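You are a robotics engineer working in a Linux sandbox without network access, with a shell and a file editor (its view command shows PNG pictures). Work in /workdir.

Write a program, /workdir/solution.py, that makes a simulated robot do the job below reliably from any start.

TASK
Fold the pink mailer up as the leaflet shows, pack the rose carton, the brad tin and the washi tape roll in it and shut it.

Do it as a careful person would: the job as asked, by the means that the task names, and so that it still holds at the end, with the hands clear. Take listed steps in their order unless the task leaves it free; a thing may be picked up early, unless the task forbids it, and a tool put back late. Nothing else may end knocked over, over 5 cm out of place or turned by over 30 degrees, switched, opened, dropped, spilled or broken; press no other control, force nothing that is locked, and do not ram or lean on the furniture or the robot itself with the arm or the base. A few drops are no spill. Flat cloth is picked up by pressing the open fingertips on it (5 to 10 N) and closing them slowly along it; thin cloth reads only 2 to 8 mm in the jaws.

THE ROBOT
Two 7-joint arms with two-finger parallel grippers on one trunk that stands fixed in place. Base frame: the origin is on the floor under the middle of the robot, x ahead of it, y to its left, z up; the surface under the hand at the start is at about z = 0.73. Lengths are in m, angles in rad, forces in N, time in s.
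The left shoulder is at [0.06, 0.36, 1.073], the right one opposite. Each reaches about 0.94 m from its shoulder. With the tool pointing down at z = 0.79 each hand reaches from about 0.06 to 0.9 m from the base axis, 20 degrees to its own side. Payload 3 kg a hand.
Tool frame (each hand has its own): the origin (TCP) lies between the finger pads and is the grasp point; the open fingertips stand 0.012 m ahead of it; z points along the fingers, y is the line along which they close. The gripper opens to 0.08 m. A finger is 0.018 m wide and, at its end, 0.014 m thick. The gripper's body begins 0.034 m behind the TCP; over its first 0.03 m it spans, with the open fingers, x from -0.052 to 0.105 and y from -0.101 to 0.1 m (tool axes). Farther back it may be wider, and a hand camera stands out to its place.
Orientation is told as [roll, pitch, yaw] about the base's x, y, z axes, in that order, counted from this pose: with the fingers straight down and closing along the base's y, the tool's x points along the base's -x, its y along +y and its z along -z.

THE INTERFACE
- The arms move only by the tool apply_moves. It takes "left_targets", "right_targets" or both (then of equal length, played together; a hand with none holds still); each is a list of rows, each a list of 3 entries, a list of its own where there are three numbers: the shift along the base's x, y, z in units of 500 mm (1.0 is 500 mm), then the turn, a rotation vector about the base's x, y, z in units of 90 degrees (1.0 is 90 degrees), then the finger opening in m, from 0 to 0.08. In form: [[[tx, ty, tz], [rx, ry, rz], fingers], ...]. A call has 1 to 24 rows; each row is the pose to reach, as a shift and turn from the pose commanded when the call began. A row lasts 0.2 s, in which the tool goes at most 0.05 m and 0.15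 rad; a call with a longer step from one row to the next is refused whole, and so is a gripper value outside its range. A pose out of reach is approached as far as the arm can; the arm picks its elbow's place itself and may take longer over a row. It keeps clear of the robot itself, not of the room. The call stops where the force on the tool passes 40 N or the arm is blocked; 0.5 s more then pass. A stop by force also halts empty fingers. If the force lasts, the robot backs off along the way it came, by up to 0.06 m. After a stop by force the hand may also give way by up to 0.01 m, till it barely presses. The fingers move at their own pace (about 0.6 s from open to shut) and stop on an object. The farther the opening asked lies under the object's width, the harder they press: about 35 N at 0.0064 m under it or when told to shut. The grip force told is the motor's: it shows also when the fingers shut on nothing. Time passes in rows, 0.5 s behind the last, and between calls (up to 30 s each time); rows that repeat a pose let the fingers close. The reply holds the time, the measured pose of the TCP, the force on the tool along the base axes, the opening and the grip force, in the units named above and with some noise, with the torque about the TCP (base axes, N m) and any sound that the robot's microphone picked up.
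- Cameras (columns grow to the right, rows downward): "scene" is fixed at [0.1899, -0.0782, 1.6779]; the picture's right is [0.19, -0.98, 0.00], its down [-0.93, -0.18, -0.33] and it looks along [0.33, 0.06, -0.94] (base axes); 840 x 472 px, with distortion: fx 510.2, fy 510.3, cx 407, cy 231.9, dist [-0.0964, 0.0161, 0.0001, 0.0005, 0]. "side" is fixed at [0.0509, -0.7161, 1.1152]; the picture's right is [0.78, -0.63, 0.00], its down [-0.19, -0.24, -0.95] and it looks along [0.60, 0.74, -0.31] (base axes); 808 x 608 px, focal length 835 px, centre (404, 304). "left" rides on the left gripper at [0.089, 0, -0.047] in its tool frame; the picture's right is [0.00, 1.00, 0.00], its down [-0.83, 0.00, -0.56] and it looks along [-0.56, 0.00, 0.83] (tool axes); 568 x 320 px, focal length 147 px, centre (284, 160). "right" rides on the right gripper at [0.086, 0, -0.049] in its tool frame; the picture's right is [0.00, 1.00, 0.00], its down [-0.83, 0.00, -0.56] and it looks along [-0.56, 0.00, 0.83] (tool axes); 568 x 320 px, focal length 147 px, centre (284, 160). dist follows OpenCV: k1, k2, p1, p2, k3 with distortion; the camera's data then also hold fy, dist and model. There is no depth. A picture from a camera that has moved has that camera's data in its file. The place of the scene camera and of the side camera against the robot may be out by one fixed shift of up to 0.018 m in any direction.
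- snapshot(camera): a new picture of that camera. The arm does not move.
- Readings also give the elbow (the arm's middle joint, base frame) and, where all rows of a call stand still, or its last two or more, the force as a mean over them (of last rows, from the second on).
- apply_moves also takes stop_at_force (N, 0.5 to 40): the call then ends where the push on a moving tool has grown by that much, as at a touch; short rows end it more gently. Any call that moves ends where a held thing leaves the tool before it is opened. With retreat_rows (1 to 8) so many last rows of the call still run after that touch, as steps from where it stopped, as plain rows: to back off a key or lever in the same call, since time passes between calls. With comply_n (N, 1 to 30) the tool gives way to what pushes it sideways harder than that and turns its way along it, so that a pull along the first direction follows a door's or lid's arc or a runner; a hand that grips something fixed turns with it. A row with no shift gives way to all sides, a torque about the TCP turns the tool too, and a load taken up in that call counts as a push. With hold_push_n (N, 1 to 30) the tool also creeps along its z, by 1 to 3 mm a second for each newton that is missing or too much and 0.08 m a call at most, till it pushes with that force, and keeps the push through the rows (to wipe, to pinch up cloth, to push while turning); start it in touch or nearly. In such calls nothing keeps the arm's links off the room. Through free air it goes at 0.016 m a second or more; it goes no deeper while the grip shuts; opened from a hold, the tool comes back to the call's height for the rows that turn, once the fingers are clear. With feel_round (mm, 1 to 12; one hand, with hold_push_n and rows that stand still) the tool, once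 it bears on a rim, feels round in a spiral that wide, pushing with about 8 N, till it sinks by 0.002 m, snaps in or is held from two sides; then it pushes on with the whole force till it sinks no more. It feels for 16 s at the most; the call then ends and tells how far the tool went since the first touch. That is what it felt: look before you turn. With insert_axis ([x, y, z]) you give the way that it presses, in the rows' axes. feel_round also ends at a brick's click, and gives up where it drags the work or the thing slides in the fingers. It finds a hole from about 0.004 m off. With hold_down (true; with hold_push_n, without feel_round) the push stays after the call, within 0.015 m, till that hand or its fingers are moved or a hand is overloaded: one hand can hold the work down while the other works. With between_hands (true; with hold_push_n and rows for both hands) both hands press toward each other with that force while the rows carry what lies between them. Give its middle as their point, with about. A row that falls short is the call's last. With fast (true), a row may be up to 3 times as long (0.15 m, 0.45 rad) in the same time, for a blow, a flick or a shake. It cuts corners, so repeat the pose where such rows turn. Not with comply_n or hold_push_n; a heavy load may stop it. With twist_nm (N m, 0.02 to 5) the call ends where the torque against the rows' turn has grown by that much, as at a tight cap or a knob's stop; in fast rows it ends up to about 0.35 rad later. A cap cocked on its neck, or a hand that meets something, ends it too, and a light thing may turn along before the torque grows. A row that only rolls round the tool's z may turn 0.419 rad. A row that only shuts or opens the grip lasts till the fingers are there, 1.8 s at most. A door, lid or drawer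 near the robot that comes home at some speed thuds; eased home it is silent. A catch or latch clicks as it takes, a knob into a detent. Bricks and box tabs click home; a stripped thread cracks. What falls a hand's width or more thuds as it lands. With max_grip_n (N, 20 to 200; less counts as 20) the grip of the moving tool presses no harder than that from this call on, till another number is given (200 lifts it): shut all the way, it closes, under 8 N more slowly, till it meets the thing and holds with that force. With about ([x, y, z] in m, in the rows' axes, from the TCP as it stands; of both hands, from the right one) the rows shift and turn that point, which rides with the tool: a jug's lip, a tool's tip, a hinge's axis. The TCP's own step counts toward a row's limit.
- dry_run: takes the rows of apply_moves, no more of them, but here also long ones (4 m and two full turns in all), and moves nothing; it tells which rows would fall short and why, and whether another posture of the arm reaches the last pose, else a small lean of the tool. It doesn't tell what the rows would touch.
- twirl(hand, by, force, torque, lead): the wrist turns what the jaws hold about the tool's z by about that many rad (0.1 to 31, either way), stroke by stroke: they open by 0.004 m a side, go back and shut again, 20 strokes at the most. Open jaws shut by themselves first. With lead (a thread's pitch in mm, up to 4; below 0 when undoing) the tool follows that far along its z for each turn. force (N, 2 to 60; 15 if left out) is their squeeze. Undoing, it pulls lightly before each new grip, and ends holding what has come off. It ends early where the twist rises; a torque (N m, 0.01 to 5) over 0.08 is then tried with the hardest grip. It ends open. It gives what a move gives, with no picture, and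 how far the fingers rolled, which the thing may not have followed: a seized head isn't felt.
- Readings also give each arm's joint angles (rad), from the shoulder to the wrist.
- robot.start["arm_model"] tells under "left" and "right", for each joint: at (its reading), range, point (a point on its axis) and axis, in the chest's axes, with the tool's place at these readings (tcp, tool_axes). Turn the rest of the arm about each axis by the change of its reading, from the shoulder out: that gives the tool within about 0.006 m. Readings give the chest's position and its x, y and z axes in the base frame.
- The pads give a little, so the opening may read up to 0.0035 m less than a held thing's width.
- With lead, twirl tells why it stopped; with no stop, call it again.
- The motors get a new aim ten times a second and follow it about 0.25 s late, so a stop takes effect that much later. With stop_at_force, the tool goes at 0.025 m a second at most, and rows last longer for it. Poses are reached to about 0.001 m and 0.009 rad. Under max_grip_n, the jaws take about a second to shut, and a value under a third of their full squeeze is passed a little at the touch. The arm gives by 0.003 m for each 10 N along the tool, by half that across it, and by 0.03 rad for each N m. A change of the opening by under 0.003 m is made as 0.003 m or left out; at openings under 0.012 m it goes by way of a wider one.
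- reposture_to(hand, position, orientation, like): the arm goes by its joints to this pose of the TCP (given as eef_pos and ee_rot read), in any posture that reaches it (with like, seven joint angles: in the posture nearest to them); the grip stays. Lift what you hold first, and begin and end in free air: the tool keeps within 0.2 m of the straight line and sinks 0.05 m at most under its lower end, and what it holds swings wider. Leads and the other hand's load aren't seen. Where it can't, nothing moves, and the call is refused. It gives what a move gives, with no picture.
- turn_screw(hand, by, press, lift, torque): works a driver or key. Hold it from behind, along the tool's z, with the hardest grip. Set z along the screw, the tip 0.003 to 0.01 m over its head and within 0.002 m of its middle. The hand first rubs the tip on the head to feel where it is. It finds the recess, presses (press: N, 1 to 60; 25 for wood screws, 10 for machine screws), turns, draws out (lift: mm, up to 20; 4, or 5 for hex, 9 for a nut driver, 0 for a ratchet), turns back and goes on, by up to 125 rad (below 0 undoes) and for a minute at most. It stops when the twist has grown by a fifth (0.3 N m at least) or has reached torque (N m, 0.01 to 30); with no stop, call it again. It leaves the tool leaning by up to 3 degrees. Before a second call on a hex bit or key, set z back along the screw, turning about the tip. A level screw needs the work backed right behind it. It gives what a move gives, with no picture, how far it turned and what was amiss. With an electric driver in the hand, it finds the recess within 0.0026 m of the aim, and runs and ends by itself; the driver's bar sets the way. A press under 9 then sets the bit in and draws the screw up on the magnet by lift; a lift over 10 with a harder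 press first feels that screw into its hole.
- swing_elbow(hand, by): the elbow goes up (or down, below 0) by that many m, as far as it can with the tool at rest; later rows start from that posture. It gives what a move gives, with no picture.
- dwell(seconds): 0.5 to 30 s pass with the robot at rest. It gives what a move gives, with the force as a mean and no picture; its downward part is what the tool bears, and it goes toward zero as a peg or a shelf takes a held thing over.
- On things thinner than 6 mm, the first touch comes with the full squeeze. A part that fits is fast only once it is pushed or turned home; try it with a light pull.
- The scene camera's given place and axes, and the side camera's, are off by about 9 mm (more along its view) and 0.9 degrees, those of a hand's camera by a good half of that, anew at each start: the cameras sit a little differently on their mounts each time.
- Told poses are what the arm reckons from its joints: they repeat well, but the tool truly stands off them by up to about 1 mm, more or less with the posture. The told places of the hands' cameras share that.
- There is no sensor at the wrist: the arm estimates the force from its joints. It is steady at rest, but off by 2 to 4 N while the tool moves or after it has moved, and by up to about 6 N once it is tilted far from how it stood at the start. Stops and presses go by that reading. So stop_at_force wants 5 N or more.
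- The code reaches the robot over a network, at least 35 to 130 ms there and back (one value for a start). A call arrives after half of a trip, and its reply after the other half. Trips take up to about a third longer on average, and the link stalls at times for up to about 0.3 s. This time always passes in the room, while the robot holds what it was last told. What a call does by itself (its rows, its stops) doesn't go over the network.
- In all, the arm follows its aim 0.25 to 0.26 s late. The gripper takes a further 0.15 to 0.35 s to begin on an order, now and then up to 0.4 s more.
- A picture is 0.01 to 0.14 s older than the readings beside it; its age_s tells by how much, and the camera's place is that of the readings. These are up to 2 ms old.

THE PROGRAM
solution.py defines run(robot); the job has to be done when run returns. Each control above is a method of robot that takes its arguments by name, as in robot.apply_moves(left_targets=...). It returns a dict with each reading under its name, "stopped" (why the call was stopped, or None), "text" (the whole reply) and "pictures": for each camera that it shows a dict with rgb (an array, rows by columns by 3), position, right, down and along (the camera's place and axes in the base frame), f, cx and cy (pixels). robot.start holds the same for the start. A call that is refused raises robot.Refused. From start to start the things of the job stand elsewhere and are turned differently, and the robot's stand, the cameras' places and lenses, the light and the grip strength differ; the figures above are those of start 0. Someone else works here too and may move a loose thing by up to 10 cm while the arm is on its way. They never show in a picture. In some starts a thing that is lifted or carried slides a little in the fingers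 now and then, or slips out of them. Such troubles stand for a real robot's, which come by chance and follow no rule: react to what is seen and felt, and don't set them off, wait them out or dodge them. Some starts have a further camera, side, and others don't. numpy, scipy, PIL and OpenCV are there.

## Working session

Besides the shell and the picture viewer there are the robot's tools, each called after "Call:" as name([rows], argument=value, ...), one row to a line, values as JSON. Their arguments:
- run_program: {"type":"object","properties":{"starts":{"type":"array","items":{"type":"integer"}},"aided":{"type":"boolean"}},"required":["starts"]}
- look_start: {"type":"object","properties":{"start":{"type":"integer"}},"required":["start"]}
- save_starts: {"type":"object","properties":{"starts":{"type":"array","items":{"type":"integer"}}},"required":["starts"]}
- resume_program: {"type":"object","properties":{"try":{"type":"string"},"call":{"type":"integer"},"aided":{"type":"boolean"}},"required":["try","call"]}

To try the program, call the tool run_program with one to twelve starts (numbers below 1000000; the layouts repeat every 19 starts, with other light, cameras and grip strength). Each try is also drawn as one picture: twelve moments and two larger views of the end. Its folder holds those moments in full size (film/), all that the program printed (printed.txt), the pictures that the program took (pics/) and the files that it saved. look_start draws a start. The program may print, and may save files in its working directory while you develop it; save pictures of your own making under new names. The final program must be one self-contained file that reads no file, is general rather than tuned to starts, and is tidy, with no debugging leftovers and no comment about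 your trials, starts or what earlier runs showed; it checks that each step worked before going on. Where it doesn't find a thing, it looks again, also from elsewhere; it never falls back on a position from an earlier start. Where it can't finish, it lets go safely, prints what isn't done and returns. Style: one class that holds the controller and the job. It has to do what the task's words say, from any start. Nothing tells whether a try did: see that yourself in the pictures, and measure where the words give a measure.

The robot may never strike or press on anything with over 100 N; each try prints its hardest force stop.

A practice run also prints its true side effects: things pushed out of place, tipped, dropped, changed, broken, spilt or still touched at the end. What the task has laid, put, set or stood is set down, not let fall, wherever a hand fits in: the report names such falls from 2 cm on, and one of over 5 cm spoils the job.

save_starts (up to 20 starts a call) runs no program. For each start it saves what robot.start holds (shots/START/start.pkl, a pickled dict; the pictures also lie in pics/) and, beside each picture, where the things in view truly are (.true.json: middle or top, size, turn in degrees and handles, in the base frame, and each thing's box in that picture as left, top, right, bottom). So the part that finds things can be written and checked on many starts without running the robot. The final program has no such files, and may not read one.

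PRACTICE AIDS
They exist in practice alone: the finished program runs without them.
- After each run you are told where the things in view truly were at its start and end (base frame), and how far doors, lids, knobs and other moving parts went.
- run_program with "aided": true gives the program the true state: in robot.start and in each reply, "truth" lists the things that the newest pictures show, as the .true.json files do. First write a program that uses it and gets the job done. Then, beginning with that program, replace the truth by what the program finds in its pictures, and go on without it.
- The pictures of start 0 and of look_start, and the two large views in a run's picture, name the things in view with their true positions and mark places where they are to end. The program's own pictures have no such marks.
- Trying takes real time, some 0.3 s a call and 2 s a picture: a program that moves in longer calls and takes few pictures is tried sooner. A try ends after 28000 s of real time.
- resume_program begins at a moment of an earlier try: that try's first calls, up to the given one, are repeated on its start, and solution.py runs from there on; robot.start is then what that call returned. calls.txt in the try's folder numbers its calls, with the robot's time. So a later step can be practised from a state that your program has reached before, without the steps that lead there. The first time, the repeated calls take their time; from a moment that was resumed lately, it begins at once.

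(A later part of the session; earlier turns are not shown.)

```bash
cd /workdir; cat dev/lib.py; cat dev/geo.py; cat dev/shut.py; cat dev/e25.py
```

```text
import numpy as np, cv2, json, pickle, time
from scipy.spatial.transform import Rotation as Rot
np.set_printoptions(precision=4, suppress=True, linewidth=200)
R0 = np.diag([-1., 1., -1.])
def rx(a): return Rot.from_euler('x', a, degrees=True).as_matrix()
def ry(a): return Rot.from_euler('y', a, degrees=True).as_matrix()
def rz(a): return Rot.from_euler('z', a, degrees=True).as_matrix()
def V(*a): return np.array(a, float)
HANDS = ('left', 'right'); ARM = {}
class Lib:
    def __init__(s, robot):
        s.r = robot; s.last = robot.start; s.cmd = {}; s.T = {}; s.n = 0
        for h in HANDS:
            p, R = s.pose(h); s.cmd[h] = [p, R, s.last[h + '_opening']]
        s.take(robot.start)
        if 'arm_model' in robot.start: ARM.update({h: Arm(robot.start['arm_model'][h]) for h in HANDS})
        else: ARM.update({h: Arm(m) for h, m in pickle.load(open('/workdir/shots/0/start.pkl', 'rb'))['arm_model'].items()})
    def take(s, rep):
        if 'left_eef_pos' in rep: s.last = rep
        t = rep.get('truth')
        if t:
            if isinstance(t, dict):
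                for v in t.values():
                    if isinstance(v, dict): v = v.get('things', [])
                    if isinstance(v, list):
                        for x in v: s.T[x['name']] = x
            else:
                for x in t: s.T[x['name']] = x
        return rep
    def pose(s, h):
        return np.array(s.last[h + '_eef_pos'], float), Rot.from_euler('xyz', s.last[h + '_ee_rot']).as_matrix() @ R0
    def force(s, h): return np.array(s.last[h + '_ft_force'])
    def sync(s, h): s.cmd[h][0], s.cmd[h][1] = s.pose(h)
    def snap(s, cam):
        rep = s.take(s.r.snapshot(camera=cam)); return rep['pictures'][cam]
    def path(s, step=0.045, astep=0.14, **kw):
        """left=/right= lists of (p,R,opening) keyframes of equal length"""
        keys = {h: kw.pop(h) for h in HANDS if h in kw}
        cur = {h: list(s.cmd[h]) for h in keys}; rows = {h: [] for h in keys}
        for i in range(len(next(iter(keys.values())))):
            n = 1; tgt = {}
            for h in keys:
                k = keys[h][i]; k = [cur[h][j] if k[j] is None else k[j] for j in range(3)]; tgt[h] = k
                n = max(n, int(np.ceil(np.linalg.norm(k[0] - cur[h][0]) / step)), int(np.ceil(Rot.from_matrix(k[1] @ cur[h][1].T).magnitude() / astep)))
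            for h in keys:
                k = tgt[h]; w = Rot.from_matrix(k[1] @ cur[h][1].T).as_rotvec()
                for j in range(1, n + 1):
                    rows[h].append([cur[h][0] + (k[0] - cur[h][0]) * j / n, Rot.from_rotvec(w * j / n).as_matrix() @ cur[h][1], k[2]])
                cur[h] = k
        N = len(next(iter(rows.values()))); nc = int(np.ceil(N / 24)); a = 0
        for c in range(nc):
            b = int(round(N * (c + 1) / nc)); args = dict(kw)
            for h in keys:
                p0, Q0, _ = s.cmd[h]
                args[h + '_targets'] = [[((p - p0) / .5).tolist(), (Rot.from_matrix(R @ Q0.T).as_rotvec() / (np.pi / 2)).tolist(), float(np.clip(o, 0, .08))] for p, R, o in rows[h][a:b]]
            rep = s.take(s.r.apply_moves(**args)); s.n += 1
            for h in keys: s.cmd[h] = list(rows[h][b - 1])
            a = b
            if rep['stopped']:
                print('   STOP', rep['stopped'])
                for h in keys: s.sync(h)
                break
            if any(np.linalg.norm(s.pose(h)[0] - s.cmd[h][0]) > .014 for h in keys):
                print('   SHORT'); s.tail(rep); s.show('   ', keys); print([s.last[h + '_joint angles'] for h in keys])
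                raise SystemError('short')
        return rep
    def go(s, h, p=None, R=None, o=None, **kw): return s.path(**{h: [(p, R, o)]}, **kw)
    def show(s, tag, hs=HANDS):
        for h in hs:
            p, R = s.pose(h); e = (p - s.cmd[h][0]) * 1000
            print('%s t=%.1f %s p=%s err=%s aerr=%.1f F=%s o=%.4f' % (tag, s.last['clock'], h[0], p, np.round(e, 1), np.degrees(Rot.from_matrix(R @ s.cmd[h][1].T).magnitude()), np.round(s.force(h), 1), s.last[h + '_opening']))
    def boxpose(s):
        m = s.T['pink mailer']; s.B = rz(m['yaw']); s.c = V(m['centre'][0], m['centre'][1], 0.73)
    def P(s, x, y, z): return s.c + s.B @ V(x, y, z) / 1000
    def angles(s, tag=''):
        print(tag, 'ANG', {n[12:].replace('right ', 'R').replace('left ', 'L'): t['now'] for n, t in s.T.items() if 'now' in t}, {k: s.T['pink mailer'][k] for k in ('centre', 'yaw', 'tilt')})
    def press(s, h, n=8, rows=6, **kw):
        o = s.cmd[h][2]
        rep = s.take(s.r.apply_moves(**{h + '_targets': [[[0, 0, 0], [0, 0, 0], o]] * rows}, hold_push_n=n, **kw))
        if rep['stopped']: print('   STOP', rep['stopped'])
        return rep
    def tail(s, rep): print('      ', [l for l in rep['text'].split('\n') if not l.startswith(('left', 'right', 'chest', 'clock'))])
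    def tcp(s, pt, R, off): return s.P(*pt) - R @ V(*off) / 1000
    def ang(s, tag, cams, *names):
        for c in cams: s.snap(c)
        m = s.T['pink mailer']
        print(tag, 't=%.0f' % s.last['clock'], {n: s.T.get('pink mailer ' + n, {}).get('now') for n in names}, m['centre'], m['yaw'], m['tilt'])
    def hold(s, h, pt, R, o, n=10, off=(0, 0, 12)):
        s.path(**{h: [(s.tcp(V(*pt) + V(0, 0, 110), R, off), R, o), (s.tcp(V(*pt) + V(0, 0, 12), R, off), R, o)]})
        s.go(h, s.tcp(V(*pt) + V(0, 0, 2), R, off), step=.004)
        s.press(h, n, 10, hold_down=True); s.sync(h)
def sind(a): return np.sin(np.radians(a))
def cosd(a): return np.cos(np.radians(a))
def hold2(s, h, pt, R, o, n=14, off=(0, 0, 12)):
    """position-based hold: steps down till the force is n"""
    s.path(**{h: [(s.tcp(V(*pt) + V(0, 0, 110), R, off), R, o), (s.tcp(V(*pt) + V(0, 0, 12), R, off), R, o)]})
    s.go(h, s.tcp(V(*pt) + V(0, 0, 2), R, off), step=.004); f0 = s.force(h)
    for d in np.arange(0, 8, 1.):
        s.go(h, s.tcp(V(*pt) - V(0, 0, d), R, off), step=.001); f = s.force(h) - f0
        if f[2] > n: break
    print('hold', h, d, np.round(f @ s.B, 1), np.round((s.pose(h)[0] - s.cmd[h][0]) @ s.B * 1000, 1))
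Lib.hold2 = hold2
def chain(L, A):
    """tip (outward, up), last panel's angle of a chain hinged at (0, 1.5)"""
    p = V(0, 1.5); t = 0
    for l, a in zip(L, A): t += a; p = p + l * V(cosd(t), sind(t))
    return p, t
def edge_pt(L, A, tilt, slide, pre):
    """finger's leading lower edge (outward, up) for a chain at angles A"""
    p, t = chain(L, A); c = p + 1.5 * V(sind(t), -cosd(t)); b = max(t, 90 - tilt)
    return c - slide * V(cosd(b), sind(b)) - pre * V(cosd(t), sind(t))

def post(s, h, p, R, sw=45, o=None):
    q, e = solve(h, p, R, sw)
    rep = s.take(s.r.reposture_to(hand=h, position=p.tolist(), orientation=Rot.from_matrix(R @ R0).as_euler('xyz').tolist(), like=q.tolist())); s.sync(h)
    print('post', h, np.round(q, 2), np.round(s.last[h + '_joint angles'], 2), 'err %.4f' % np.linalg.norm(s.cmd[h][0] - p), rep['stopped'] or '', 't=%.0f' % s.last['clock'])
    s.go(h, p, R, o)
Lib.post = post
def sw(s): return [round(swivel(h, np.array(s.last[h + '_joint angles']))) for h in HANDS]
Lib.sw = sw
def stroke(s, h, key, a0, a1, d=3): return s.path(**{h: [key(a) for a in np.linspace(a0, a1, int(abs(a1 - a0) / d) + 2)[1:]]})
def resumed(robot):
    robot.start.update({k: v for k, v in robot.dwell(seconds=.5).items() if k != 'pictures'}); s = Lib(robot); s.snap('scene'); s.snap('left'); s.boxpose(); return s
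def mir(P, sx=1, sy=1): return [(x * sx, y * sy) for x, y in P]
EAR = [(80, 53.5), (125, 54), (125, 87.5), (102, 102.5), (80, 102.5)]
WING = [(72, 108), (85, 112), (97, 120), (107, 132), (114, 150), (114, 182), (72, 198)]
PAN = {'base': (None, None, None, [(-83.2, -51.5), (83.2, -51.5), (83.2, 51.5), (-83.2, 51.5)]),
       'front': ('base', (0, -51.5), (0, -1), [(-80, -51.5), (-80, -104), (80, -104), (80, -51.5)]),
       'back': ('base', (0, 51.5), (0, 1), [(-80, 51.5), (-80, 104.4), (80, 104.4), (80, 51.5)]),
       'lid': ('back', (0, 104.4), (0, 1), [(-72, 104.4), (-72, 204), (72, 204), (72, 104.4)]),
       'tuck': ('lid', (0, 204), (0, 1), [(-69, 204), (-69, 232), (-63, 245), (-50, 250), (50, 250), (63, 245), (69, 232), (69, 204)])}
for n, g in (('L', -1), ('R', 1)):
    PAN['fear' + n] = ('front', (80 * g, 0), (g, 0), mir(EAR, g, -1)); PAN['bear' + n] = ('back', (80 * g, 0), (g, 0), mir(EAR, g))
    PAN['wing' + n] = ('lid', (72 * g, 0), (g, 0), mir(WING, g))
    PAN['outer' + n] = ('base', (83.2 * g, 0), (g, 0), mir([(83.2, -50), (136.2, -50), (136.2, 50), (83.2, 50)], g))
    PAN['top' + n] = ('outer' + n, (136.2 * g, 0), (g, 0), mir([(136.2, -49), (143, -48), (143, 48), (136.2, 49)], g))
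    PAN['inner' + n] = ('top' + n, (143 * g, 0), (g, 0), mir([(143, -47.5), (194, -45.5), (194, -8), (197, -8), (197, 8), (194, 8), (194, 45.5), (143, 47.5)], g))
def frames(A):
    F = {}
    for n, (par, o, d, _) in PAN.items():
        if par is None: F[n] = (np.eye(3), np.zeros(3)); continue
        Q = rod(np.cross(V(*d, 0), V(0, 0, 1)), np.radians(A.get(n, 0))); p = V(*o, 1.5); R, t = F[par]; F[n] = (R @ Q, t + R @ (p - Q @ p))
    return F
def lidk(l, k):
    Rl, t = frames({'back': 90.5, 'lid': l - .5})['lid']; return Rl @ (k[0] + V(0, 104.4, 1.5)) + t, Rl @ k[1], k[2]
def side_R(t): return np.c_[V(cosd(t), -sind(t), 0), V(0, 0, 1), V(-sind(t), -cosd(t), 0)]
def wing_pinch(e, o, back=0):
    Q = ry(-e); R = side_R(66); return V(72, 0, 0) + Q @ (V(31, 62, 0) - back * R[:, 2]), Q @ R, o
def wing_push(x, h, o): R = side_R(66); return V(x, 62, h) - R @ V(-8.7, o / 2, 11.7), R, o
def wing_edge(e, out=0): return wing_push(73.5 + 42 * cosd(e) + out, 42 * sind(e) - I(e, [47, 90], [5, 10]), 46)
def tuck_pinch(e, o, back=0):
    Q = rx(e); R = side_R(0); return V(20, 99.6, 0) + Q @ V(0, 38 + back, 0), Q @ R, o
def tuck_push(d, h, o): R = side_R(0); return V(20, d, h) - R @ V(0, o / 2, 12), R, o
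def tuck_edge(e, out=0): return tuck_push(101 + 46 * cosd(e) + out, 46 * sind(e) - I(e, [47, 90], [6, 9]), 50)
def flaps(s):
    N = ('lid', 'tuck flap', 'left lid wing', 'right lid wing'); s.snap('scene'); s.boxpose(); l0 = s.T['pink mailer lid']['now']
    def Lk(l, k): return W(s, -1, lidk(l, k))
    def Rk(l, k): return W(s, 1, lidk(l, k))
    def log(t, *c): s.ang(t, ['scene', *c], *N); print('    ', np.round(s.force('left')), np.round(s.force('right')), s.last['left_opening'], s.last['right_opening'])
    def post(h, k): s.post(h, k[0], k[1], 45, k[2])
    post('left', Lk(l0, wing_pinch(0, 50, 70))); s.path(left=[Lk(l0, wing_pinch(0, 50))], step=.02); s.snap('left')
    hold = wing_pinch(0, 0); s.path(left=[Lk(l0, wing_pinch(0, o)) for o in (35, 22, 12, 0, 0, 0)] + [Lk(-15, hold)]); log('held')
    post('right', Rk(-15, tuck_pinch(0, 40, 60))); s.path(right=[Rk(-15, tuck_pinch(0, o)) for o in (40, 25, 12, 0, 0, 0)], step=.02)
    E = list(np.linspace(0, 72, 10)[1:]) + [60, 47, 34]; Ls = [I(e, [0, 72], [-15, -40]) for e in E]
    s.path(left=[Lk(l, hold) for l in Ls], right=[Rk(l, tuck_pinch(e, 0)) for l, e in zip(Ls, E)]); l = Ls[-1]
    s.path(right=[Rk(l, tuck_pinch(34, o)) for o in (15, 25, 25)] + [Rk(l, tuck_pinch(34, 25, 32))], step=.02); log('tuck creased', 'right')
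    s.path(left=[Lk(-15, hold)], right=[Rk(-15, tuck_edge(33, 25))], step=.02); l = -15; s.path(right=[Rk(l, tuck_edge(33, 3))], step=.008); log('edge', 'right')
    s.path(right=[Rk(l, tuck_edge(e)) for e in np.linspace(33, 92, 10)]); log('tuck 92')
    s.path(right=[Rk(l, tuck_push(*x)) for x in ((88, 34, 42), (78, 29, 35), (70, 20, 24), (68, 12, 15), (68, 4.5, 6), (68, 4.5, 0), (68, 4.5, 0), (68, 4.5, 0))][:5] + [Rk(l, (tuck_push(68, 5, 6.5)[0], side_R(0), 0))] * 3, step=.005); log('tuck flat')
    s.path(right=[Rk(l, tuck_push(68, o - 2, o)) for o in (14, 26, 40, 56)] + [Rk(l, tuck_push(135, 54, 56))], step=.015); log('tuck rest', 'right')
    l = -35; p, R, o = Rk(l, wing_pinch(0, 40, 70)); s.path(right=[(s.cmd['right'][0] + s.B @ V(.1, 0, 0), None, None)]); s.path(left=[Lk(l, hold)]); post('right', (p, R, o))
    def wing(h, K):
        s.path(**{h: [K(l, wing_pinch(e, 0)) for e in list(np.linspace(0, 75, 10)[1:]) + [62, 49, 36]] + [K(l, wing_pinch(36, o)) for o in (15, 25, 25)] + [K(l, wing_pinch(36, 25, 36))]}, step=.02); log('wing creased', h)
        s.path(**{h: [K(l, wing_edge(35, 22))]}, step=.02); s.path(**{h: [K(l, wing_edge(35, 3))]}, step=.008); s.snap(h)
        s.path(**{h: [K(l, wing_edge(e)) for e in np.linspace(35, 94, 10)]}); log('wing 94')
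        s.path(**{h: [K(l, wing_push(*x)) for x in ((62, 30, 40), (54, 26, 32), (46, 20, 24), (42, 14, 17), (42, 10.5, 12), (42, 10.5, 12))]}, step=.005); log('wing flat')
    s.path(right=[Rk(l, wing_pinch(0, o)) for o in (40, 25, 12, 0, 0, 0)], step=.02); wing('right', Rk); wing('left', Lk)
    def both(ks, **kw): s.path(left=[Lk(*k) for k in ks], right=[Rk(*k) for k in ks], **kw)
    k = wing_push(42, 10.5, 12); both([(a, k) for a in np.linspace(l, 45, 16)[1:]]); log('45'); both([(a, k) for a in np.linspace(45, 15, 6)[1:]])
    both([(15, wing_push(42, o - 3, o)) for o in (20, 30, 42, 56)] + [(15, wing_push(100, 53, 56))], step=.012); log('rest', 'left', 'right')
    s.path(left=[(s.cmd['left'][0] + s.B @ V(-.06, 0, .05), None, None)], right=[(s.cmd['right'][0] + s.B @ V(.06, 0, .05), None, None)])
def shut(s):
    N = ('lid', 'tuck flap', 'left lid wing', 'right lid wing'); s.snap('scene'); s.boxpose(); l0 = s.T['pink mailer lid']['now']
    def log(t, *c): s.ang(t, ['scene', *c], *N); print('    ', np.round(s.force('left')), np.round(s.force('right')), s.last['right_eef_pos'][2])
    R = ry(70) @ R0; p, Q, o = W(s, -1, (V(150, 0, 130), R, 50)); s.post('left', p, Q, 40, o)
    def pin(z): return W(s, -1, (V(80.5, 0, z) - R @ V(-8.7, 0, 11.7), R, 50))
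    s.path(left=[pin(75)], step=.03); s.path(left=[pin(58)], step=.005); f0 = s.force('left')
    for d in range(0, 9):
        s.path(left=[pin(56 - d)]); f = s.force('left') - f0
        if f[2] > 16: break
    log('pin %d' % d)
    def k(l, o, rel=-40, d=67.6, off=0):
        R = rx(rel) @ side_R(0); return W(s, 1, lidk(l, (V(-10, d, -1.5 - off) - R @ V(0, -o / 2, 12), R, o)))
    p, Q, o = k(l0, 60, d=130, off=12); s.post('right', p, Q, 45, o); s.path(right=[k(l0, 60, off=10)], step=.02); s.snap('right')
    s.path(right=[k(l, 52) for l in np.linspace(l0, 52, 10)]); log('52', 'right', 'left')
    s.path(right=[k(52, 44), k(53, 39), k(54, 35), k(55, 35)]); log('tucked', 'left'); s.path(right=[k(l, 35) for l in np.linspace(55, 68, 6)[1:]]); log('68', 'left')
    s.path(right=[k(68, 45, -48), k(68, 52, -58), k(69, 52, -68)] + [k(l, 52, -l, I(l, [69, 85], [67.6, 86])) for l in np.linspace(69, 86, 7)[1:]]); log('86', 'left'); f0 = s.force('right')
    for d in range(0, 16, 2):
        p, Q, o = k(88, 52, -88, 86); rep = s.path(right=[(p - V(0, 0, d / 1000), Q, o)]); f = s.force('right') - f0; print(d, np.round(f), 'click' in rep['text'])
        if f[2] > 22: break
    log('pressed'); s.path(right=[(p + V(0, 0, .01), Q, o)], step=.004); s.path(right=[(p + V(0, 0, .12), Q, o)]); s.path(left=[pin(62)], step=.004); s.path(left=[(pin(130)[0] + s.B @ V(-.05, 0, 0), None, None)]); log('end', 'left', 'right')
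def run(robot):
    s = resumed(robot); flaps(s); shut(s)
```

```bash
cd /workdir; cat dev/stages.py
```

```text
I = np.interp
def kf(s, pt, R, off, o): R = s.B @ R; return (s.tcp(pt, R, off), R, o)
def front(s):
    B = s.B; h = 'left'; N = ('front wall',); X = 45
    s.post('left', s.P(X, -170, 140), B @ rz(180) @ R0, 35); s.post('right', s.P(-10, 70, 140), B @ rx(-15) @ rz(-90) @ R0)
    s.hold2('right', (-15, 29, 3), B @ rx(-17) @ rz(-90) @ R0, 0.08, n=18, off=(8, 0, 11.5))
    def at(u, z): return kf(s, (X, -51.5 - u, z), rx(-1) @ rz(180) @ R0, (0, -29, 12), .03)
    def k1(a): return at(50 * cosd(a) + 1.7 * sind(a), 1.5 + 50 * sind(a) - 1.7 * cosd(a))
    s.go(h, *at(70, 120)); s.go(h, *at(60, 20)); s.go(h, *at(60, -.2), step=.004); s.go(h, *k1(0), step=.002)
    stroke(s, h, k1, 0, 52); s.path(left=[at(48, 47), at(70, 50)]); s.ang('rel', [h], *N)
    def at2(u, z, t=0): return kf(s, (X - 10, -51.5 - u, z), rx(t) @ rz(90) @ R0, (-9, 0, 12), .03)
    def k2(a): t = I(a, [25, 60, 90, 140], [0, 15, 22, 22]); return at2(*edge_pt([52.5], [a], t, I(a, [15, 65, 140], [9, 10, 7]), 0), t)
    s.path(left=[at2(75, 50), at2(62, 20)]); s.go(h, *at2(58, 5), step=.005); s.go(h, *k2(15), step=.004)
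    stroke(s, h, k2, 15, 143, 4); s.ang('max', [h], *N); s.show(''); stroke(s, h, k2, 143, 60, 8); s.ang('rel', [h], *N)
    s.go(h, *at2(50, 130)); s.go('right', s.cmd['right'][0] + V(0, 0, .1))
def back(s):
    s.snap('scene'); s.boxpose(); B = s.B; h = 'right'; X = 20; L = [53, 99.6, 46]
    Rh = B @ rx(17) @ rz(90) @ R0
    s.post(h, s.P(X, 270, 130), B @ R0); s.post('left', s.P(25, -60, 150), Rh, 45)
    s.hold2('left', (25, -27, 3), Rh, 0.08, n=18, off=(8, 0, 11.5))
    def at(u, z): return kf(s, (X, 51.5 + u, z), R0, (0, -14, 12), 0.)
    def k1(a): return at(*edge_pt(L, [a, 1.15 * a, .35 * a], 0, 0, 2))
    s.go(h, *at(206, 70)); s.go(h, *at(206, -.2), step=.005); s.go(h, *k1(0), step=.002)
    N = ('back wall', 'lid', 'tuck flap', 'front wall'); a0 = 0
    for a in (12, 22):
        stroke(s, h, k1, a0, a, 1 if a < 13 else 2); a0 = a; s.ang(str(a), ['scene', 'right'], *N)
    s.path(right=[at(190, 140), at(225, 70)], step=.02); s.ang('rel', ['scene'], *N)
    def at2(u, z, t): return kf(s, (X, 51.5 + u, z), rx(-t) @ rz(-90) @ R0, (-9, 0, 12), .02)
    def k2(a):
        l = I(a, [0, 10, 20, 40, 70], [6, 16, 25, 38, 54]); t = I(a, [0, 12], [0, 28])
        return at2(*edge_pt(L, [a, l, .25 * l], t, I(a, [0, 20], [14, 16]), I(a, [0, 10, 25], [2, 1, 0])), t)
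    s.path(right=[at2(215, 70, 0), at2(207, 25, 0)]); s.path(right=[at2(205, 2, 0), at2(196.5, 2, 0)], step=.004); a0 = 0
    for a in (12, 35, 65):
        stroke(s, h, k2, a0, a, 1 if a < 13 else 2); a0 = a; s.ang(str(a), ['scene', 'right'], *N)
    s.path(right=[at2(40, 182, 28), at2(110, 150, 28), at2(170, 110, 28), at2(190, 170, 20)], step=.03); s.ang('rel', ['scene', 'left', 'right'], *N)
    a0, l0 = [s.T['pink mailer ' + n]['now'] for n in N[:2]]
    def pinch(a, l, o, back=0, gam=35):
        Rf, t = frames({'back': a, 'lid': l})['lid']; z = -V(-sind(gam), cosd(gam), 0); x = V(-cosd(gam), -sind(gam), 0)
        return (s.P(*(Rf @ (V(-98, 170, 1.5) - back * z) + t)), B @ Rf @ np.c_[x, np.cross(z, x), z], o)
    p, R, _ = pinch(a0, l0 + 8, .08, 90); s.post(h, p + V(0, 0, .02), R, 45, .08)
    s.path(right=[pinch(a0, l0 + 5, .08, 50), pinch(a0, l0 + 3, .08)], step=.02); s.snap('right')
    s.path(right=[pinch(a0, l0 + 3, o) for o in (.06, .045, .03, .02, .012, 0, 0, 0)]); s.show('pinched'); s.ang('pinch', ['scene'], *N)
    def k3(a): return pinch(a, I(a, [a0, 70, 90, 143], [l0 + 3, 10, -5, -60]), 0.)
    for a in (70, 110, 143):
        stroke(s, h, k3, a0 if a == 70 else a1, a, 4); a1 = a; s.ang(str(a), ['scene', 'right'], *N); s.show('')
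    stroke(s, h, lambda a: pinch(a, I(a, [76, 143], [-20, -60]), 0.), 143, 76, 5)
    s.path(right=[pinch(76, -20, .07)] * 3 + [pinch(76, -20, .07, 90)]); s.ang('rel', ['scene', 'right'], *N)
    s.go('left', s.cmd['left'][0] + V(0, 0, .02), step=.01); s.go('left', s.cmd['left'][0] + V(0, 0, .12))
MX = np.diag([-1., 1, 1]); MY = np.diag([1., -1, 1])
def W(s, g, k):
    p, R, o = k
    if g < 0: p = MX @ p; R = MX @ R @ MY
    return (s.P(*p), s.B @ R, o / 1000)
def holder(w, o, up=0, X=-55, lean=28, h=43):
    Rf, t = frames({'front': w})['front']; R = rx(90 - w) @ ry(-lean) @ R0
    return Rf @ V(X, -51.5 - h, 1.5) + t - up * R[:, 2], R, o
def sup(R, o, n, f):
    nl = n @ R; return V(9 * np.clip(nl[0] * 4, -1, 1), (f * o / 2 + f * 7) + 7 * np.clip(nl[1] * 4, -1, 1) if f else (o / 2 + 14) * np.clip(nl[1] * 4, -1, 1), 12)
def kback(e, w, off=0, up=0):
    r = I(e, [0, 60, 135], [36, 33, 30]); h = I(e, [0, 60, 135], [26, 26, 30])
    Rf, t = frames({'back': w, 'bearR': e})['bearR']; c = Rf @ V(80 + r, 51.5 + h, -off) + t
    psi = I(e, [0, 15, 75, 135], [0, 0, 75, 85]); tilt = I(e, [0, 30, 75, 100, 135], [30, 28, 12, 10, 10]); o = I(e, [0, 15, 45, 90, 120], [60, 60, 36, 24, 24])
    R = ry(I(e, [45, 110], [0, 15])) @ rz(-psi) @ ry(tilt) @ rz(180) @ R0
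    return c - R @ sup(R, o, Rf @ V(0, 0, 1), -1) + V(0, 0, up), R, o
def kfront(e, w, off=0, up=0):
    Rf, t = frames({'front': w, 'fearR': e})['fearR']; c = Rf @ V(80 + 33, -51.5 - 26, -off) + t
    R = ry(I(e, [0, 90, 135], [15, 15, 18])) @ rz(-80) @ rz(180) @ R0
    return c - R @ sup(R, 0, Rf @ V(0, 0, 1), 0) + V(0, 0, up), R, 0
def grab(s, g, w=71, **kw):
    h = 'left' if g > 0 else 'right'; p, R, o = W(s, g, holder(w, 40, 70, **kw)); s.post(h, p + V(0, 0, .02), R, 55, o)
    s.path(**{h: [W(s, g, holder(w, 40, 40, **kw)), W(s, g, holder(w, 40, **kw))]}, step=.025)
    s.path(**{h: [W(s, g, holder(w, o, **kw)) for o in (25, 12, 0, 0, 0)]}); s.path(**{h: [W(s, g, holder(a, 0, **kw)) for a in np.linspace(w, 88, 5)]}); s.show('grab', [h])
def ungrab(s, g, w=73, **kw):
    h = 'left' if g > 0 else 'right'
    s.path(**{h: [W(s, g, holder(a, 0, **kw)) for a in np.linspace(88, w, 5)] + [W(s, g, holder(w, 30, **kw))] * 3 + [W(s, g, (holder(w, 30, **kw)[0] + V(0, 0, 45), holder(w, 30, **kw)[1], 30)), W(s, g, (V(-150, -50, 190), R0, 30))]}, step=.03)
def carry(s, g, c, yaw):
    h = 'left' if g > 0 else 'right'; y0 = np.degrees(np.arctan2(s.B[1, 0], s.B[0, 0])); y0 += 360 * round((yaw - y0) / 360); c0 = s.c; keys = []
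    for t in np.linspace(0, 1, 20)[1:]: s.B = rz(y0 + (yaw - y0) * t); s.c = c0 + (V(*c, .73) - c0) * t; keys.append(W(s, g, holder(88, 0)))
    s.path(**{h: keys}); s.show('carried', [h])
def ears(s, g):
    h = 'right' if g > 0 else 'left'; n = 'right' if g > 0 else 'left'; N = ('back wall', 'front wall', n + ' back ear', n + ' front ear'); cams = ['scene', 'left', 'right']
    def kb(e, **kw): return W(s, g, kback(e, I(e, [0, 20, 60, 90, 135], [72, 80, 80, 72, 64]), **kw))
    p, R, o = kb(0, off=14); out = s.B @ V(g * .05, 0, .07); s.post(h, p + out + V(0, 0, .03), R, 40, o)
    s.path(**{h: [(p + out * [1, 1, .3], R, o), (p, R, o), kb(0)]}, step=.015); a0 = 0
    for e in (45, 90, 143): stroke(s, h, kb, a0, e, 5); a0 = e; s.ang(str(e), cams, *N)
    stroke(s, h, kb, 143, 75, 8); s.go(h, *kb(75, off=6, up=70)); s.ang('rel', cams, *N)
    def kq(e, **kw): return W(s, g, kfront(e, 88, **kw))
    s.path(**{h: [kq(0, off=8, up=70), kq(0, off=8)]}, step=.025)
    stroke(s, h, kq, 0, 143, 5); s.ang('max', cams, *N); s.show(''); stroke(s, h, kq, 143, 60, 8); s.go(h, *kq(60, up=110)); s.ang('rel', cams, *N)
SL = [53, 6.8, 51]
def roll(k, phi):
    Q = ry(-phi); p = V(-83.2, 0, 0); return (p + Q @ (k[0] - p), Q @ k[1], k[2])
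def sidekey(Ei, rho, o, Y=-20, lead=False):
    R = ry(rho) @ rz(-90) @ rz(180) @ R0
    return V(Ei[0], Y, Ei[1]) - R @ V(0, o / 2 + 14 * lead, 12), R, o
def onpanel(a, b, d):
    p, t = chain([53, 6.8, d], [a, b, b]); return p + 1.5 * V(sind(t), -cosd(t)) + V(83.2, 0)
def onp(t, b, d):
    p, a = chain([53, 6.8, d], [90, t, b]); return p + 1.5 * V(sind(a), -cosd(a)) + V(83.2, 0)
def shape(A):
    th = 270 - A
    t = min(I(A, [180, 228], [66, 98]), np.degrees(np.arccos(np.clip((2.9 + 54 * cosd(th) + 1.5 * sind(th) - 54.5) / 6.8, -1, 1))))
    return t, A - 90 - t
def tools(s, g):
    h, m = ('right', 'left')[::g]; n = 'right ' if g > 0 else 'left '
    N = (n + 'outer wall', n + 'wall top', n + 'inner wall', 'back wall', 'front wall', n + 'back ear', n + 'front ear')
    def go(*k, **kw):
        rep = s.path(**{h: [W(s, g, x) for x in k]}, **kw)
        if 'click' in rep['text']: s.tail(rep)
        if rep['stopped']: s.sync(m); rep = s.path(**{h: [W(s, g, k[-1])]}, step=.004)
        return rep
    def log(t, cams=('scene', 'left', 'right')):
        for c in cams: s.snap(c)
        b = s.T['pink mailer']; print(t, [s.T.get('pink mailer ' + x, {}).get('now') for x in N], b['centre'], b['yaw'], np.round(s.force(h)), np.round(s.force(m)), s.last[h + '_opening'], s.last[h + '_eef_pos'][2])
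    return h, m, go, log
def raise_side(s, g, w=75):
    h, m, go, log = tools(s, g); H = holder(w, 0)
    def pad(E, rho=42):
        R = ry(rho) @ rz(90) @ R0; return V(E[0], -20, E[1]) - R @ V(0, -40, 12), R, 80
    def ka(a): return pad(edge_pt(SL, [a, I(a, [7, 35], [8, 22]), 0], 42, I(a, [20, 50], [10, 16]), 0) + V(83.2, 0))
    p, R, o = W(s, g, pad((215, 110))); s.post(h, p, R, 35, o)
    s.path(**{m: [W(s, g, roll(H, 7))]}, astep=.03); go(pad((212, 40)), step=.03); go(pad((208, 18)), pad((185, 18)), step=.008); log('under', [h])
    s.path(**{m: [W(s, g, H), W(s, g, (H[0] - V(0, 0, 4), H[1], 0))]}, step=.003, astep=.03); log('down', [h]); a0 = 7
    for a in (28, 60, 91): go(*[ka(x) for x in np.linspace(a0, a, 8)[1:]]); a0 = a; log('A%d' % a, ['scene', h])
    go(*[ka(x) for x in (80, 65, 50, 40)]); k = ka(40); go((k[0] + V(50, 0, 0), k[1], 80), (k[0] + V(105, 0, 10), k[1], 20)); log('rel')
    s.path(**{m: [W(s, g, H)]})
def roll_in(s, g, first, w, skip=False):
    h, m, go, log = tools(s, g); H = holder(w, 0); D = 39
    def k1(a, off=0):
        b = I(a, [25, 45, 80, 90], [10, 14, 50, 82]); rho = I(a, [25, 60], [22, 36]); o = I(a, [25, 60], [20, 52])
        return sidekey(edge_pt(SL, [a, .75 * b, .25 * b], rho, 10, 0) + V(83.2 + off, 0), rho, o, -15, True)
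    def k2(A, pre=0):
        Ei = onp(*shape(A), D); rho = I(A, [180, 215, 248], [36, 18, 0]); return sidekey(Ei, rho, max((84.7 - Ei[0]) / cosd(rho) - pre, 0), -15)
    if not skip: approach(s, g, first, w, k1, k2)
    close_in(s, g, first, w, k2)
def approach(s, g, first, w, k1, k2):
    h, m, go, log = tools(s, g); H = holder(w, 0)
    p, R, o = W(s, g, k1(30, 20)); s.post(h, p + V(0, 0, .06), R, 35, o); s.path(**{m: [W(s, g, (H[0] - V(0, 0, 4), H[1], 0))]}, step=.003); go(k1(30, 20), k1(30)); a0 = 30
    for a in (60, 90): go(*[k1(x) for x in np.linspace(a0, a, 8)[1:]]); a0 = a; log('B%d' % a, ['scene', h])
    go(k2(176), k2(178), k2(180), k2(180), step=.01); log('180')
    if first:
        k = holder(w, 30); s.path(**{m: [W(s, g, H)] + [W(s, g, k)] * 3 + [W(s, g, (k[0] + V(0, -15, 55), k[1], 30)), W(s, g, (V(-130, -60, 190), R0, 30))]}, step=.03)
def close_in(s, g, first, w, k2):
    h, m, go, log = tools(s, g); H = holder(w, 0)
    if first:
        log('free'); s.c[:2] = s.T['pink mailer']['centre'][:2]; presshold(s, g, 73); s.cmd[m][2] = s.last[m + '_opening']; s.press(m, 14, 6, hold_down=True); log('pressed')
        s.c[:2] = s.T['pink mailer']['centre'][:2]
    A0 = 180
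    for A in (248, 270): go(*[k2(x) for x in np.linspace(A0, A, int(A - A0) // (4 if A < 250 else 2) + 2)[1:]]); A0 = A; log('A%d' % A)
    k = k2(270, 0); go(k, k); f0 = s.force(h)
    for d in (8, 12, 14, 16):
        rep = go((k[0] - V(0, 0, d), k[1], k[2]), step=.002); log('down%d' % d, ['scene'])
        if (s.force(h) - f0)[2] > 20: break
    go((k[0] - V(0, 0, 7), k[1], k[2]), step=.003); go(*[(k[0] - V(0, 0, 6), k[1], o) for o in (15, 22, 30)], (k[0] + V(0, 0, 60), k[1], 30), (k[0] + V(60, 0, 150), k[1], 30), step=.02); log('up')
    if first: s.sync(m); s.go(m, s.cmd[m][0] + V(0, 0, .012), step=.004); s.go(m, s.cmd[m][0] + s.B @ V(-g * .02, -.02, .12)); log('alone')
    else: s.path(**{m: [W(s, g, H)]})
def grab2(s, g, w0, w):
    h = 'left' if g > 0 else 'right'; s.snap('scene'); s.boxpose(); p, R, o = W(s, g, holder(w0, 40, 70)); s.post(h, p + V(0, 0, .02), R, 55, o)
    s.path(**{h: [W(s, g, holder(w0, 40, 40)), W(s, g, holder(w0, 40))]}, step=.025)
    s.path(**{h: [W(s, g, holder(w0, o)) for o in (25, 12, 0, 0, 0)] + [W(s, g, holder(w, 0))]}); s.snap('scene'); s.boxpose()
def ungrab2(s, g, w):
    h = 'left' if g > 0 else 'right'; k = holder(w, 30)
    s.path(**{h: [W(s, g, k)] * 3 + [W(s, g, (k[0] + V(0, -15, 55), k[1], 30)), W(s, g, (V(-130, -60, 190), R0, 30)), W(s, g, (V(-240, -60, 210), R0, 30))]}, step=.03)
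def presshold(s, g, wf=71, wb=66):
    h = 'left' if g > 0 else 'right'; R = ry(-20) @ R0
    def c1(w): return 51.5 + 51 * cosd(w) - 22 * sind(w), 1.5 + 51 * sind(w) + 22 * cosd(w)
    def k(t, dz, X=-85):
        (yf, zf), (yb, zb) = c1(wf + (90 - wf) * t), c1(wb + (90 - wb) * t)
        return W(s, g, (V(X, (yb - yf) / 2, (zf + zb) / 2 + dz) - R @ V(0, 0, 12), R, min(80, 80 + yf + yb - c1(wf)[0] - c1(wb)[0])))
    p, Q, o = k(0, 80); s.post(h, p, Q, 45, o); s.go(h, *k(0, 10), step=.03); s.go(h, *k(0, 2), step=.004); f0 = s.force(h)
    for d in range(0, 10):
        s.go(h, *k(0, -d)); f = s.force(h) - f0
        if f[2] > 10: break
    s.ang('press %d %s' % (d, np.round(f, 1)), ['scene', h], 'back wall', 'front wall')
    s.path(**{h: [k(t, -d, I(t, [0, .45], [-85, -76.5])) for t in np.linspace(0, 1.08, 13)[1:]]}); s.ang('closed', ['scene', h], 'back wall', 'front wall', 'left back ear', 'left front ear', 'left outer wall'); s.show('', [h])
def Wh(s, h, k): return (s.P(*k[0]), s.B @ k[1], k[2] / 1000)
def pack(s):
    h = 'left'
    for name, w, X, Y, off, tilt in (('rose carton', 40, -23, 21, -8, 8), ('brad tin', 44, 22, 24, 0, 8), ('washi tape roll', 44, -1, -20, 0, 0)):
        s.snap('scene'); s.boxpose(); t = s.T[name]; print(t); c = V(*t['centre']); Rl = rx(tilt) @ rz(90) @ R0; yb = np.degrees(np.arctan2(s.B[1, 0], s.B[0, 0]))
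        yaw = yb + ((t['yaw'] + 90 - yb + 90) % 180 - 90) if 'carton' in name else yb
        Q = rz(yaw); R = Q @ Rl; tipz = .736 + .0115; p = V(c[0], c[1], tipz) + Q @ V(0, off, 0) / 1000 - R[:, 2] * .012
        s.post(h, p + V(0, 0, .09), R, 25, .065); s.go(h, p + V(0, 0, .03)); s.go(h, p, step=.01); s.path(left=[(p, R, 0)] * 2, max_grip_n=20); print('grip', s.last['left_opening'], s.last['left_grasp_force'])
        s.go(h, p + V(0, 0, .1), step=.03)
        def k(z, o=0): return Wh(s, h, (V(X, Y + off, z) - Rl[:, 2] * 12, Rl, o))
        s.path(left=[k(110), k(30)], step=.03); s.go(h, *k(15.2), step=.004); s.show('set', [h]); s.path(left=[k(15.2, w + 4)] * 3 + [k(100, w + 4)], step=.02)
        if 'carton' in name:
            def q(x, z): return Wh(s, h, (V(x, Y - 4, z) - Rl[:, 2] * 12, Rl, 0))
            s.path(left=[q(22, 60), q(22, 15)], step=.02); s.go(h, *q(-11, 15), step=.005); s.path(left=[q(0, 15), q(0, 100)], step=.03)
        s.snap(h); print(name, np.round((V(*s.T[name]['centre']) - s.c) @ s.B * 1000), s.T[name]['yaw'], s.T['pink mailer']['centre'])
    s.path(left=[s.cmd[h]], max_grip_n=200)
def fold_tuck(s, g, l0):
    h, m, go, log = tools(s, g); N = ('lid', 'tuck flap', 'left lid wing', 'right lid wing')
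    def k(l, e, lean, o, d=28, up=0):
        """rear pad's tip edge on the tuck's outer face"""
        Rf, t = frames({'back': 89, 'lid': l, 'tuck': e})['tuck']; c = Rf @ V(25, 204 + d, 0) + t; R = rx(lean) @ rz(180) @ R0
        return c - R @ V(0, -max(o, 3) / 2, 12) + V(0, 0, up), R, o
    l1 = -18
    def pre(up): p, R, o = k(l0, 0, -10, 3, up=up); return p, R, 50
    p, R, o = W(s, g, pre(60)); s.post(h, p, R, 35, o); go(pre(0), step=.02); s.snap(h)
    a, b = pre(0), k(l1, 0, l1, 0); go(*[(a[0] + (b[0] - a[0]) * t, rx(-10 + (l1 + 10) * t) @ rz(180) @ R0, o) for t, o in ((.2, 35), (.5, 22), (.8, 12), (1, 0), (1, 0), (1, 0))]); s.ang('pinched', ['scene', h], *N)
    def k1(e): l = I(e, [0, 40, 90], [l1, -40, -58]); return k(l, e, l + e, 0)
    go(*[k1(e) for e in np.linspace(0, 90, 14)[1:]]); s.ang('90', ['scene', h], *N); s.show('')
    def k2(e, o=0): l = I(e, [50, 90], [-30, -58]); return k(l, e, l + e, 0)[:2] + (o,)
    p, R, o = k2(50); go(*[k2(e) for e in (80, 70, 60, 50)], k2(50, 20), k2(50, 30), k2(50, 30), (p - 60 * R[:, 2], R, 30)); s.ang('rel', ['scene', h], *N)
def fold_wing(s, g, l0, l1=None):
    h, m, go, log = tools(s, g); N = ('lid', 'tuck flap', 'left lid wing', 'right lid wing')
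    def k(l, e, o, back=0, gam=48):
        Rf, t = frames({'back': 89, 'lid': l, 'wingR': e})['wingR']; z = -V(sind(gam), cosd(gam), 0); x = V(cosd(gam), -sind(gam), 0)
        return Rf @ (V(101, 168, 1.5) - back * z) + t, Rf @ np.c_[x, np.cross(z, x), z], o
    p, R, o = W(s, g, k(l0, 0, 50, 70)); s.post(h, p, R, 45, o); go(k(l0, 0, 50), step=.02); s.snap(h)
    go(*[k(l0, 0, o) for o in (35, 22, 12, 0, 0, 0)]); s.ang('pinched', ['scene', h], *N)
    go(*[k(l0, e, 0) for e in np.linspace(0, 95, 14)[1:]]); s.ang('max', ['scene', h], *N); s.show('')
    go(*[k(l0, e, 0) for e in np.linspace(95, 52, 6)[1:]], k(l0, 52, 20), k(l0, 52, 30), k(l0, 52, 30), k(l0, 52, 30, 70)); s.ang('rel', ['scene', h], *N)
def sideholder(o, up=0, lean=25): R = rx(lean) @ rz(90) @ R0; return V(-79.8, -22, 45) - up * R[:, 2], R, o
def grab3(s, g):
    h = 'left' if g > 0 else 'right'; s.snap('scene'); s.boxpose(); p, R, o = W(s, g, sideholder(36, 80)); s.post(h, p, R, 30, o)
    s.path(**{h: [W(s, g, sideholder(36))] + [W(s, g, sideholder(o)) for o in (25, 16, 0, 0, 0)]}, step=.025); s.snap('scene'); s.boxpose(); s.show('held', [h])
def ungrab3(s, g):
    h = 'left' if g > 0 else 'right'; k = sideholder(36, 80)
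    s.path(**{h: [W(s, g, sideholder(36))] * 3 + [W(s, g, k), W(s, g, (k[0] + V(-130, 0, 60), k[1], 36))]}, step=.03)
def wingkey(l, e, d, yaw, o, out=0, lam=None):
    """front pad's corner near the wing's outer edge"""
    Rl, t = frames({'back': 91, 'lid': l - 1})['lid']; lam = I(l, [-30, 45], [-27, 25]) if lam is None else lam
    R = rx(lam) @ ry(38) @ rz(yaw) @ rz(180) @ R0
    c = Rl @ V(73.5 + 42 * cosd(e) + out, 104.4 + d, 1.5 + 42 * sind(e) - I(e, [47, 90], [5, 10])) + t
    return c - R @ V(-8.7, o / 2, 11.7), R, o
def drivekey(l, d, o=40, yaw=24):
    """rear pad's corner on the lid's back, front pad's corner on the wing"""
    Rl, t = frames({'back': 91, 'lid': l - 1})['lid']; R = rx(I(l, [-30, 15], [-27, -2])) @ ry(38) @ rz(yaw) @ rz(180) @ R0
    b = Rl @ V(0, 104.4 + d, -1) + t; b[0] = 71.2 - o * R[0, 1]
    return b - R @ V(-8.7, -o / 2, 11.7), R, o
def lower_lid(s, l0):
    s.snap('scene'); s.boxpose(); N = ('lid', 'left lid wing', 'right lid wing'); k = wingkey; l0 += 1
    def both(ks, **kw): return s.path(right=[W(s, 1, x) for x in ks], left=[W(s, -1, x) for x in ks], **kw)
    def log(t): s.ang(t, ['scene'], *N)
    for h, g in (('right', 1), ('left', -1)): p, Q, o = W(s, g, k(l0, 47, 72, 0, 46, 70)); s.post(h, p + V(0, 0, .02), Q, 40, o)
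    both([k(l0, 47, 72, 0, 46, 15)], step=.02); both([k(l0, 47, 72, 0, 46)], step=.004); s.ang('near', ['scene', 'left', 'right'], *N); a = 47
    for b in (60, 75, 94): both([k(l0, e, I(e, [47, 94], [72, 71]), 0, 46) for e in np.linspace(a, b, 6)[1:]]); a = b; log('e%d' % b)
    both([k(l0, 94, 71, y, o) for y, o in ((7, 46), (14, 46), (22, 45), (24, 43))] + [drivekey(l0, 81)]); s.ang('yawed', ['scene', 'left', 'right'], *N); s.show(''); a = l0
    for b in (-10, 10, 25, 35, 48, 60): both([drivekey(l, I(l, [l0, 0, 45], [81, 70, 62])) for l in np.linspace(a, b, 7)[1:]]); a = b; s.ang(str(b), ['scene', 'right'], *N); s.show('')
def crush(s, l0):
    s.snap('scene'); s.boxpose(); N = ('lid', 'left lid wing', 'right lid wing'); l0 += 1
    Rl, t = frames({'back': 91, 'lid': l0 - 1})['lid']; R = rx(l0) @ ry(55) @ rz(180) @ R0
    def k(x, h, o, d=64): return Rl @ V(x, 104.4 + d, 1.5 + h) + t - R @ V(-8.7, o / 2, 11.7), R, o
    def ke(e, out=0): return k(73.5 + 42 * cosd(e) + out, 42 * sind(e) - I(e, [47, 90], [5, 10]), 46)
    def both(ks, **kw): return s.path(right=[W(s, 1, x) for x in ks], left=[W(s, -1, x) for x in ks], **kw)
    def log(t): s.ang(t, ['scene'], *N); print(s.last['left_opening'], s.last['left_grasp_force'], s.force('left'))
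    for h, g in (('right', 1), ('left', -1)): p, Q, o = W(s, g, ke(47, 70)); s.post(h, p + V(0, 0, .02), Q, 45, o)
    both([ke(47, 15)], step=.02); both([ke(47)], step=.004); both([ke(e) for e in np.linspace(47, 94, 10)[1:]]); log('94')
    both([k(64, 30, 40), k(58, 27, 34), k(52, 24, 28)], step=.004); s.ang('in', ['scene', 'left', 'right'], *N)
    for o in (22, 17, 13, 9, 5): both([k(46, o - 2, o)] * 2, step=.004); log('o%d' % o)
    s.snap('left'); s.snap('right')
    both([k(46, o - 2, o) for o in (12, 20, 28, 36, 46, 54)] + [k(110, 46, 54)], step=.01); s.ang('rel', ['scene', 'left', 'right'], *N)
    s.take(s.r.dwell(seconds=20)); log('later')
```

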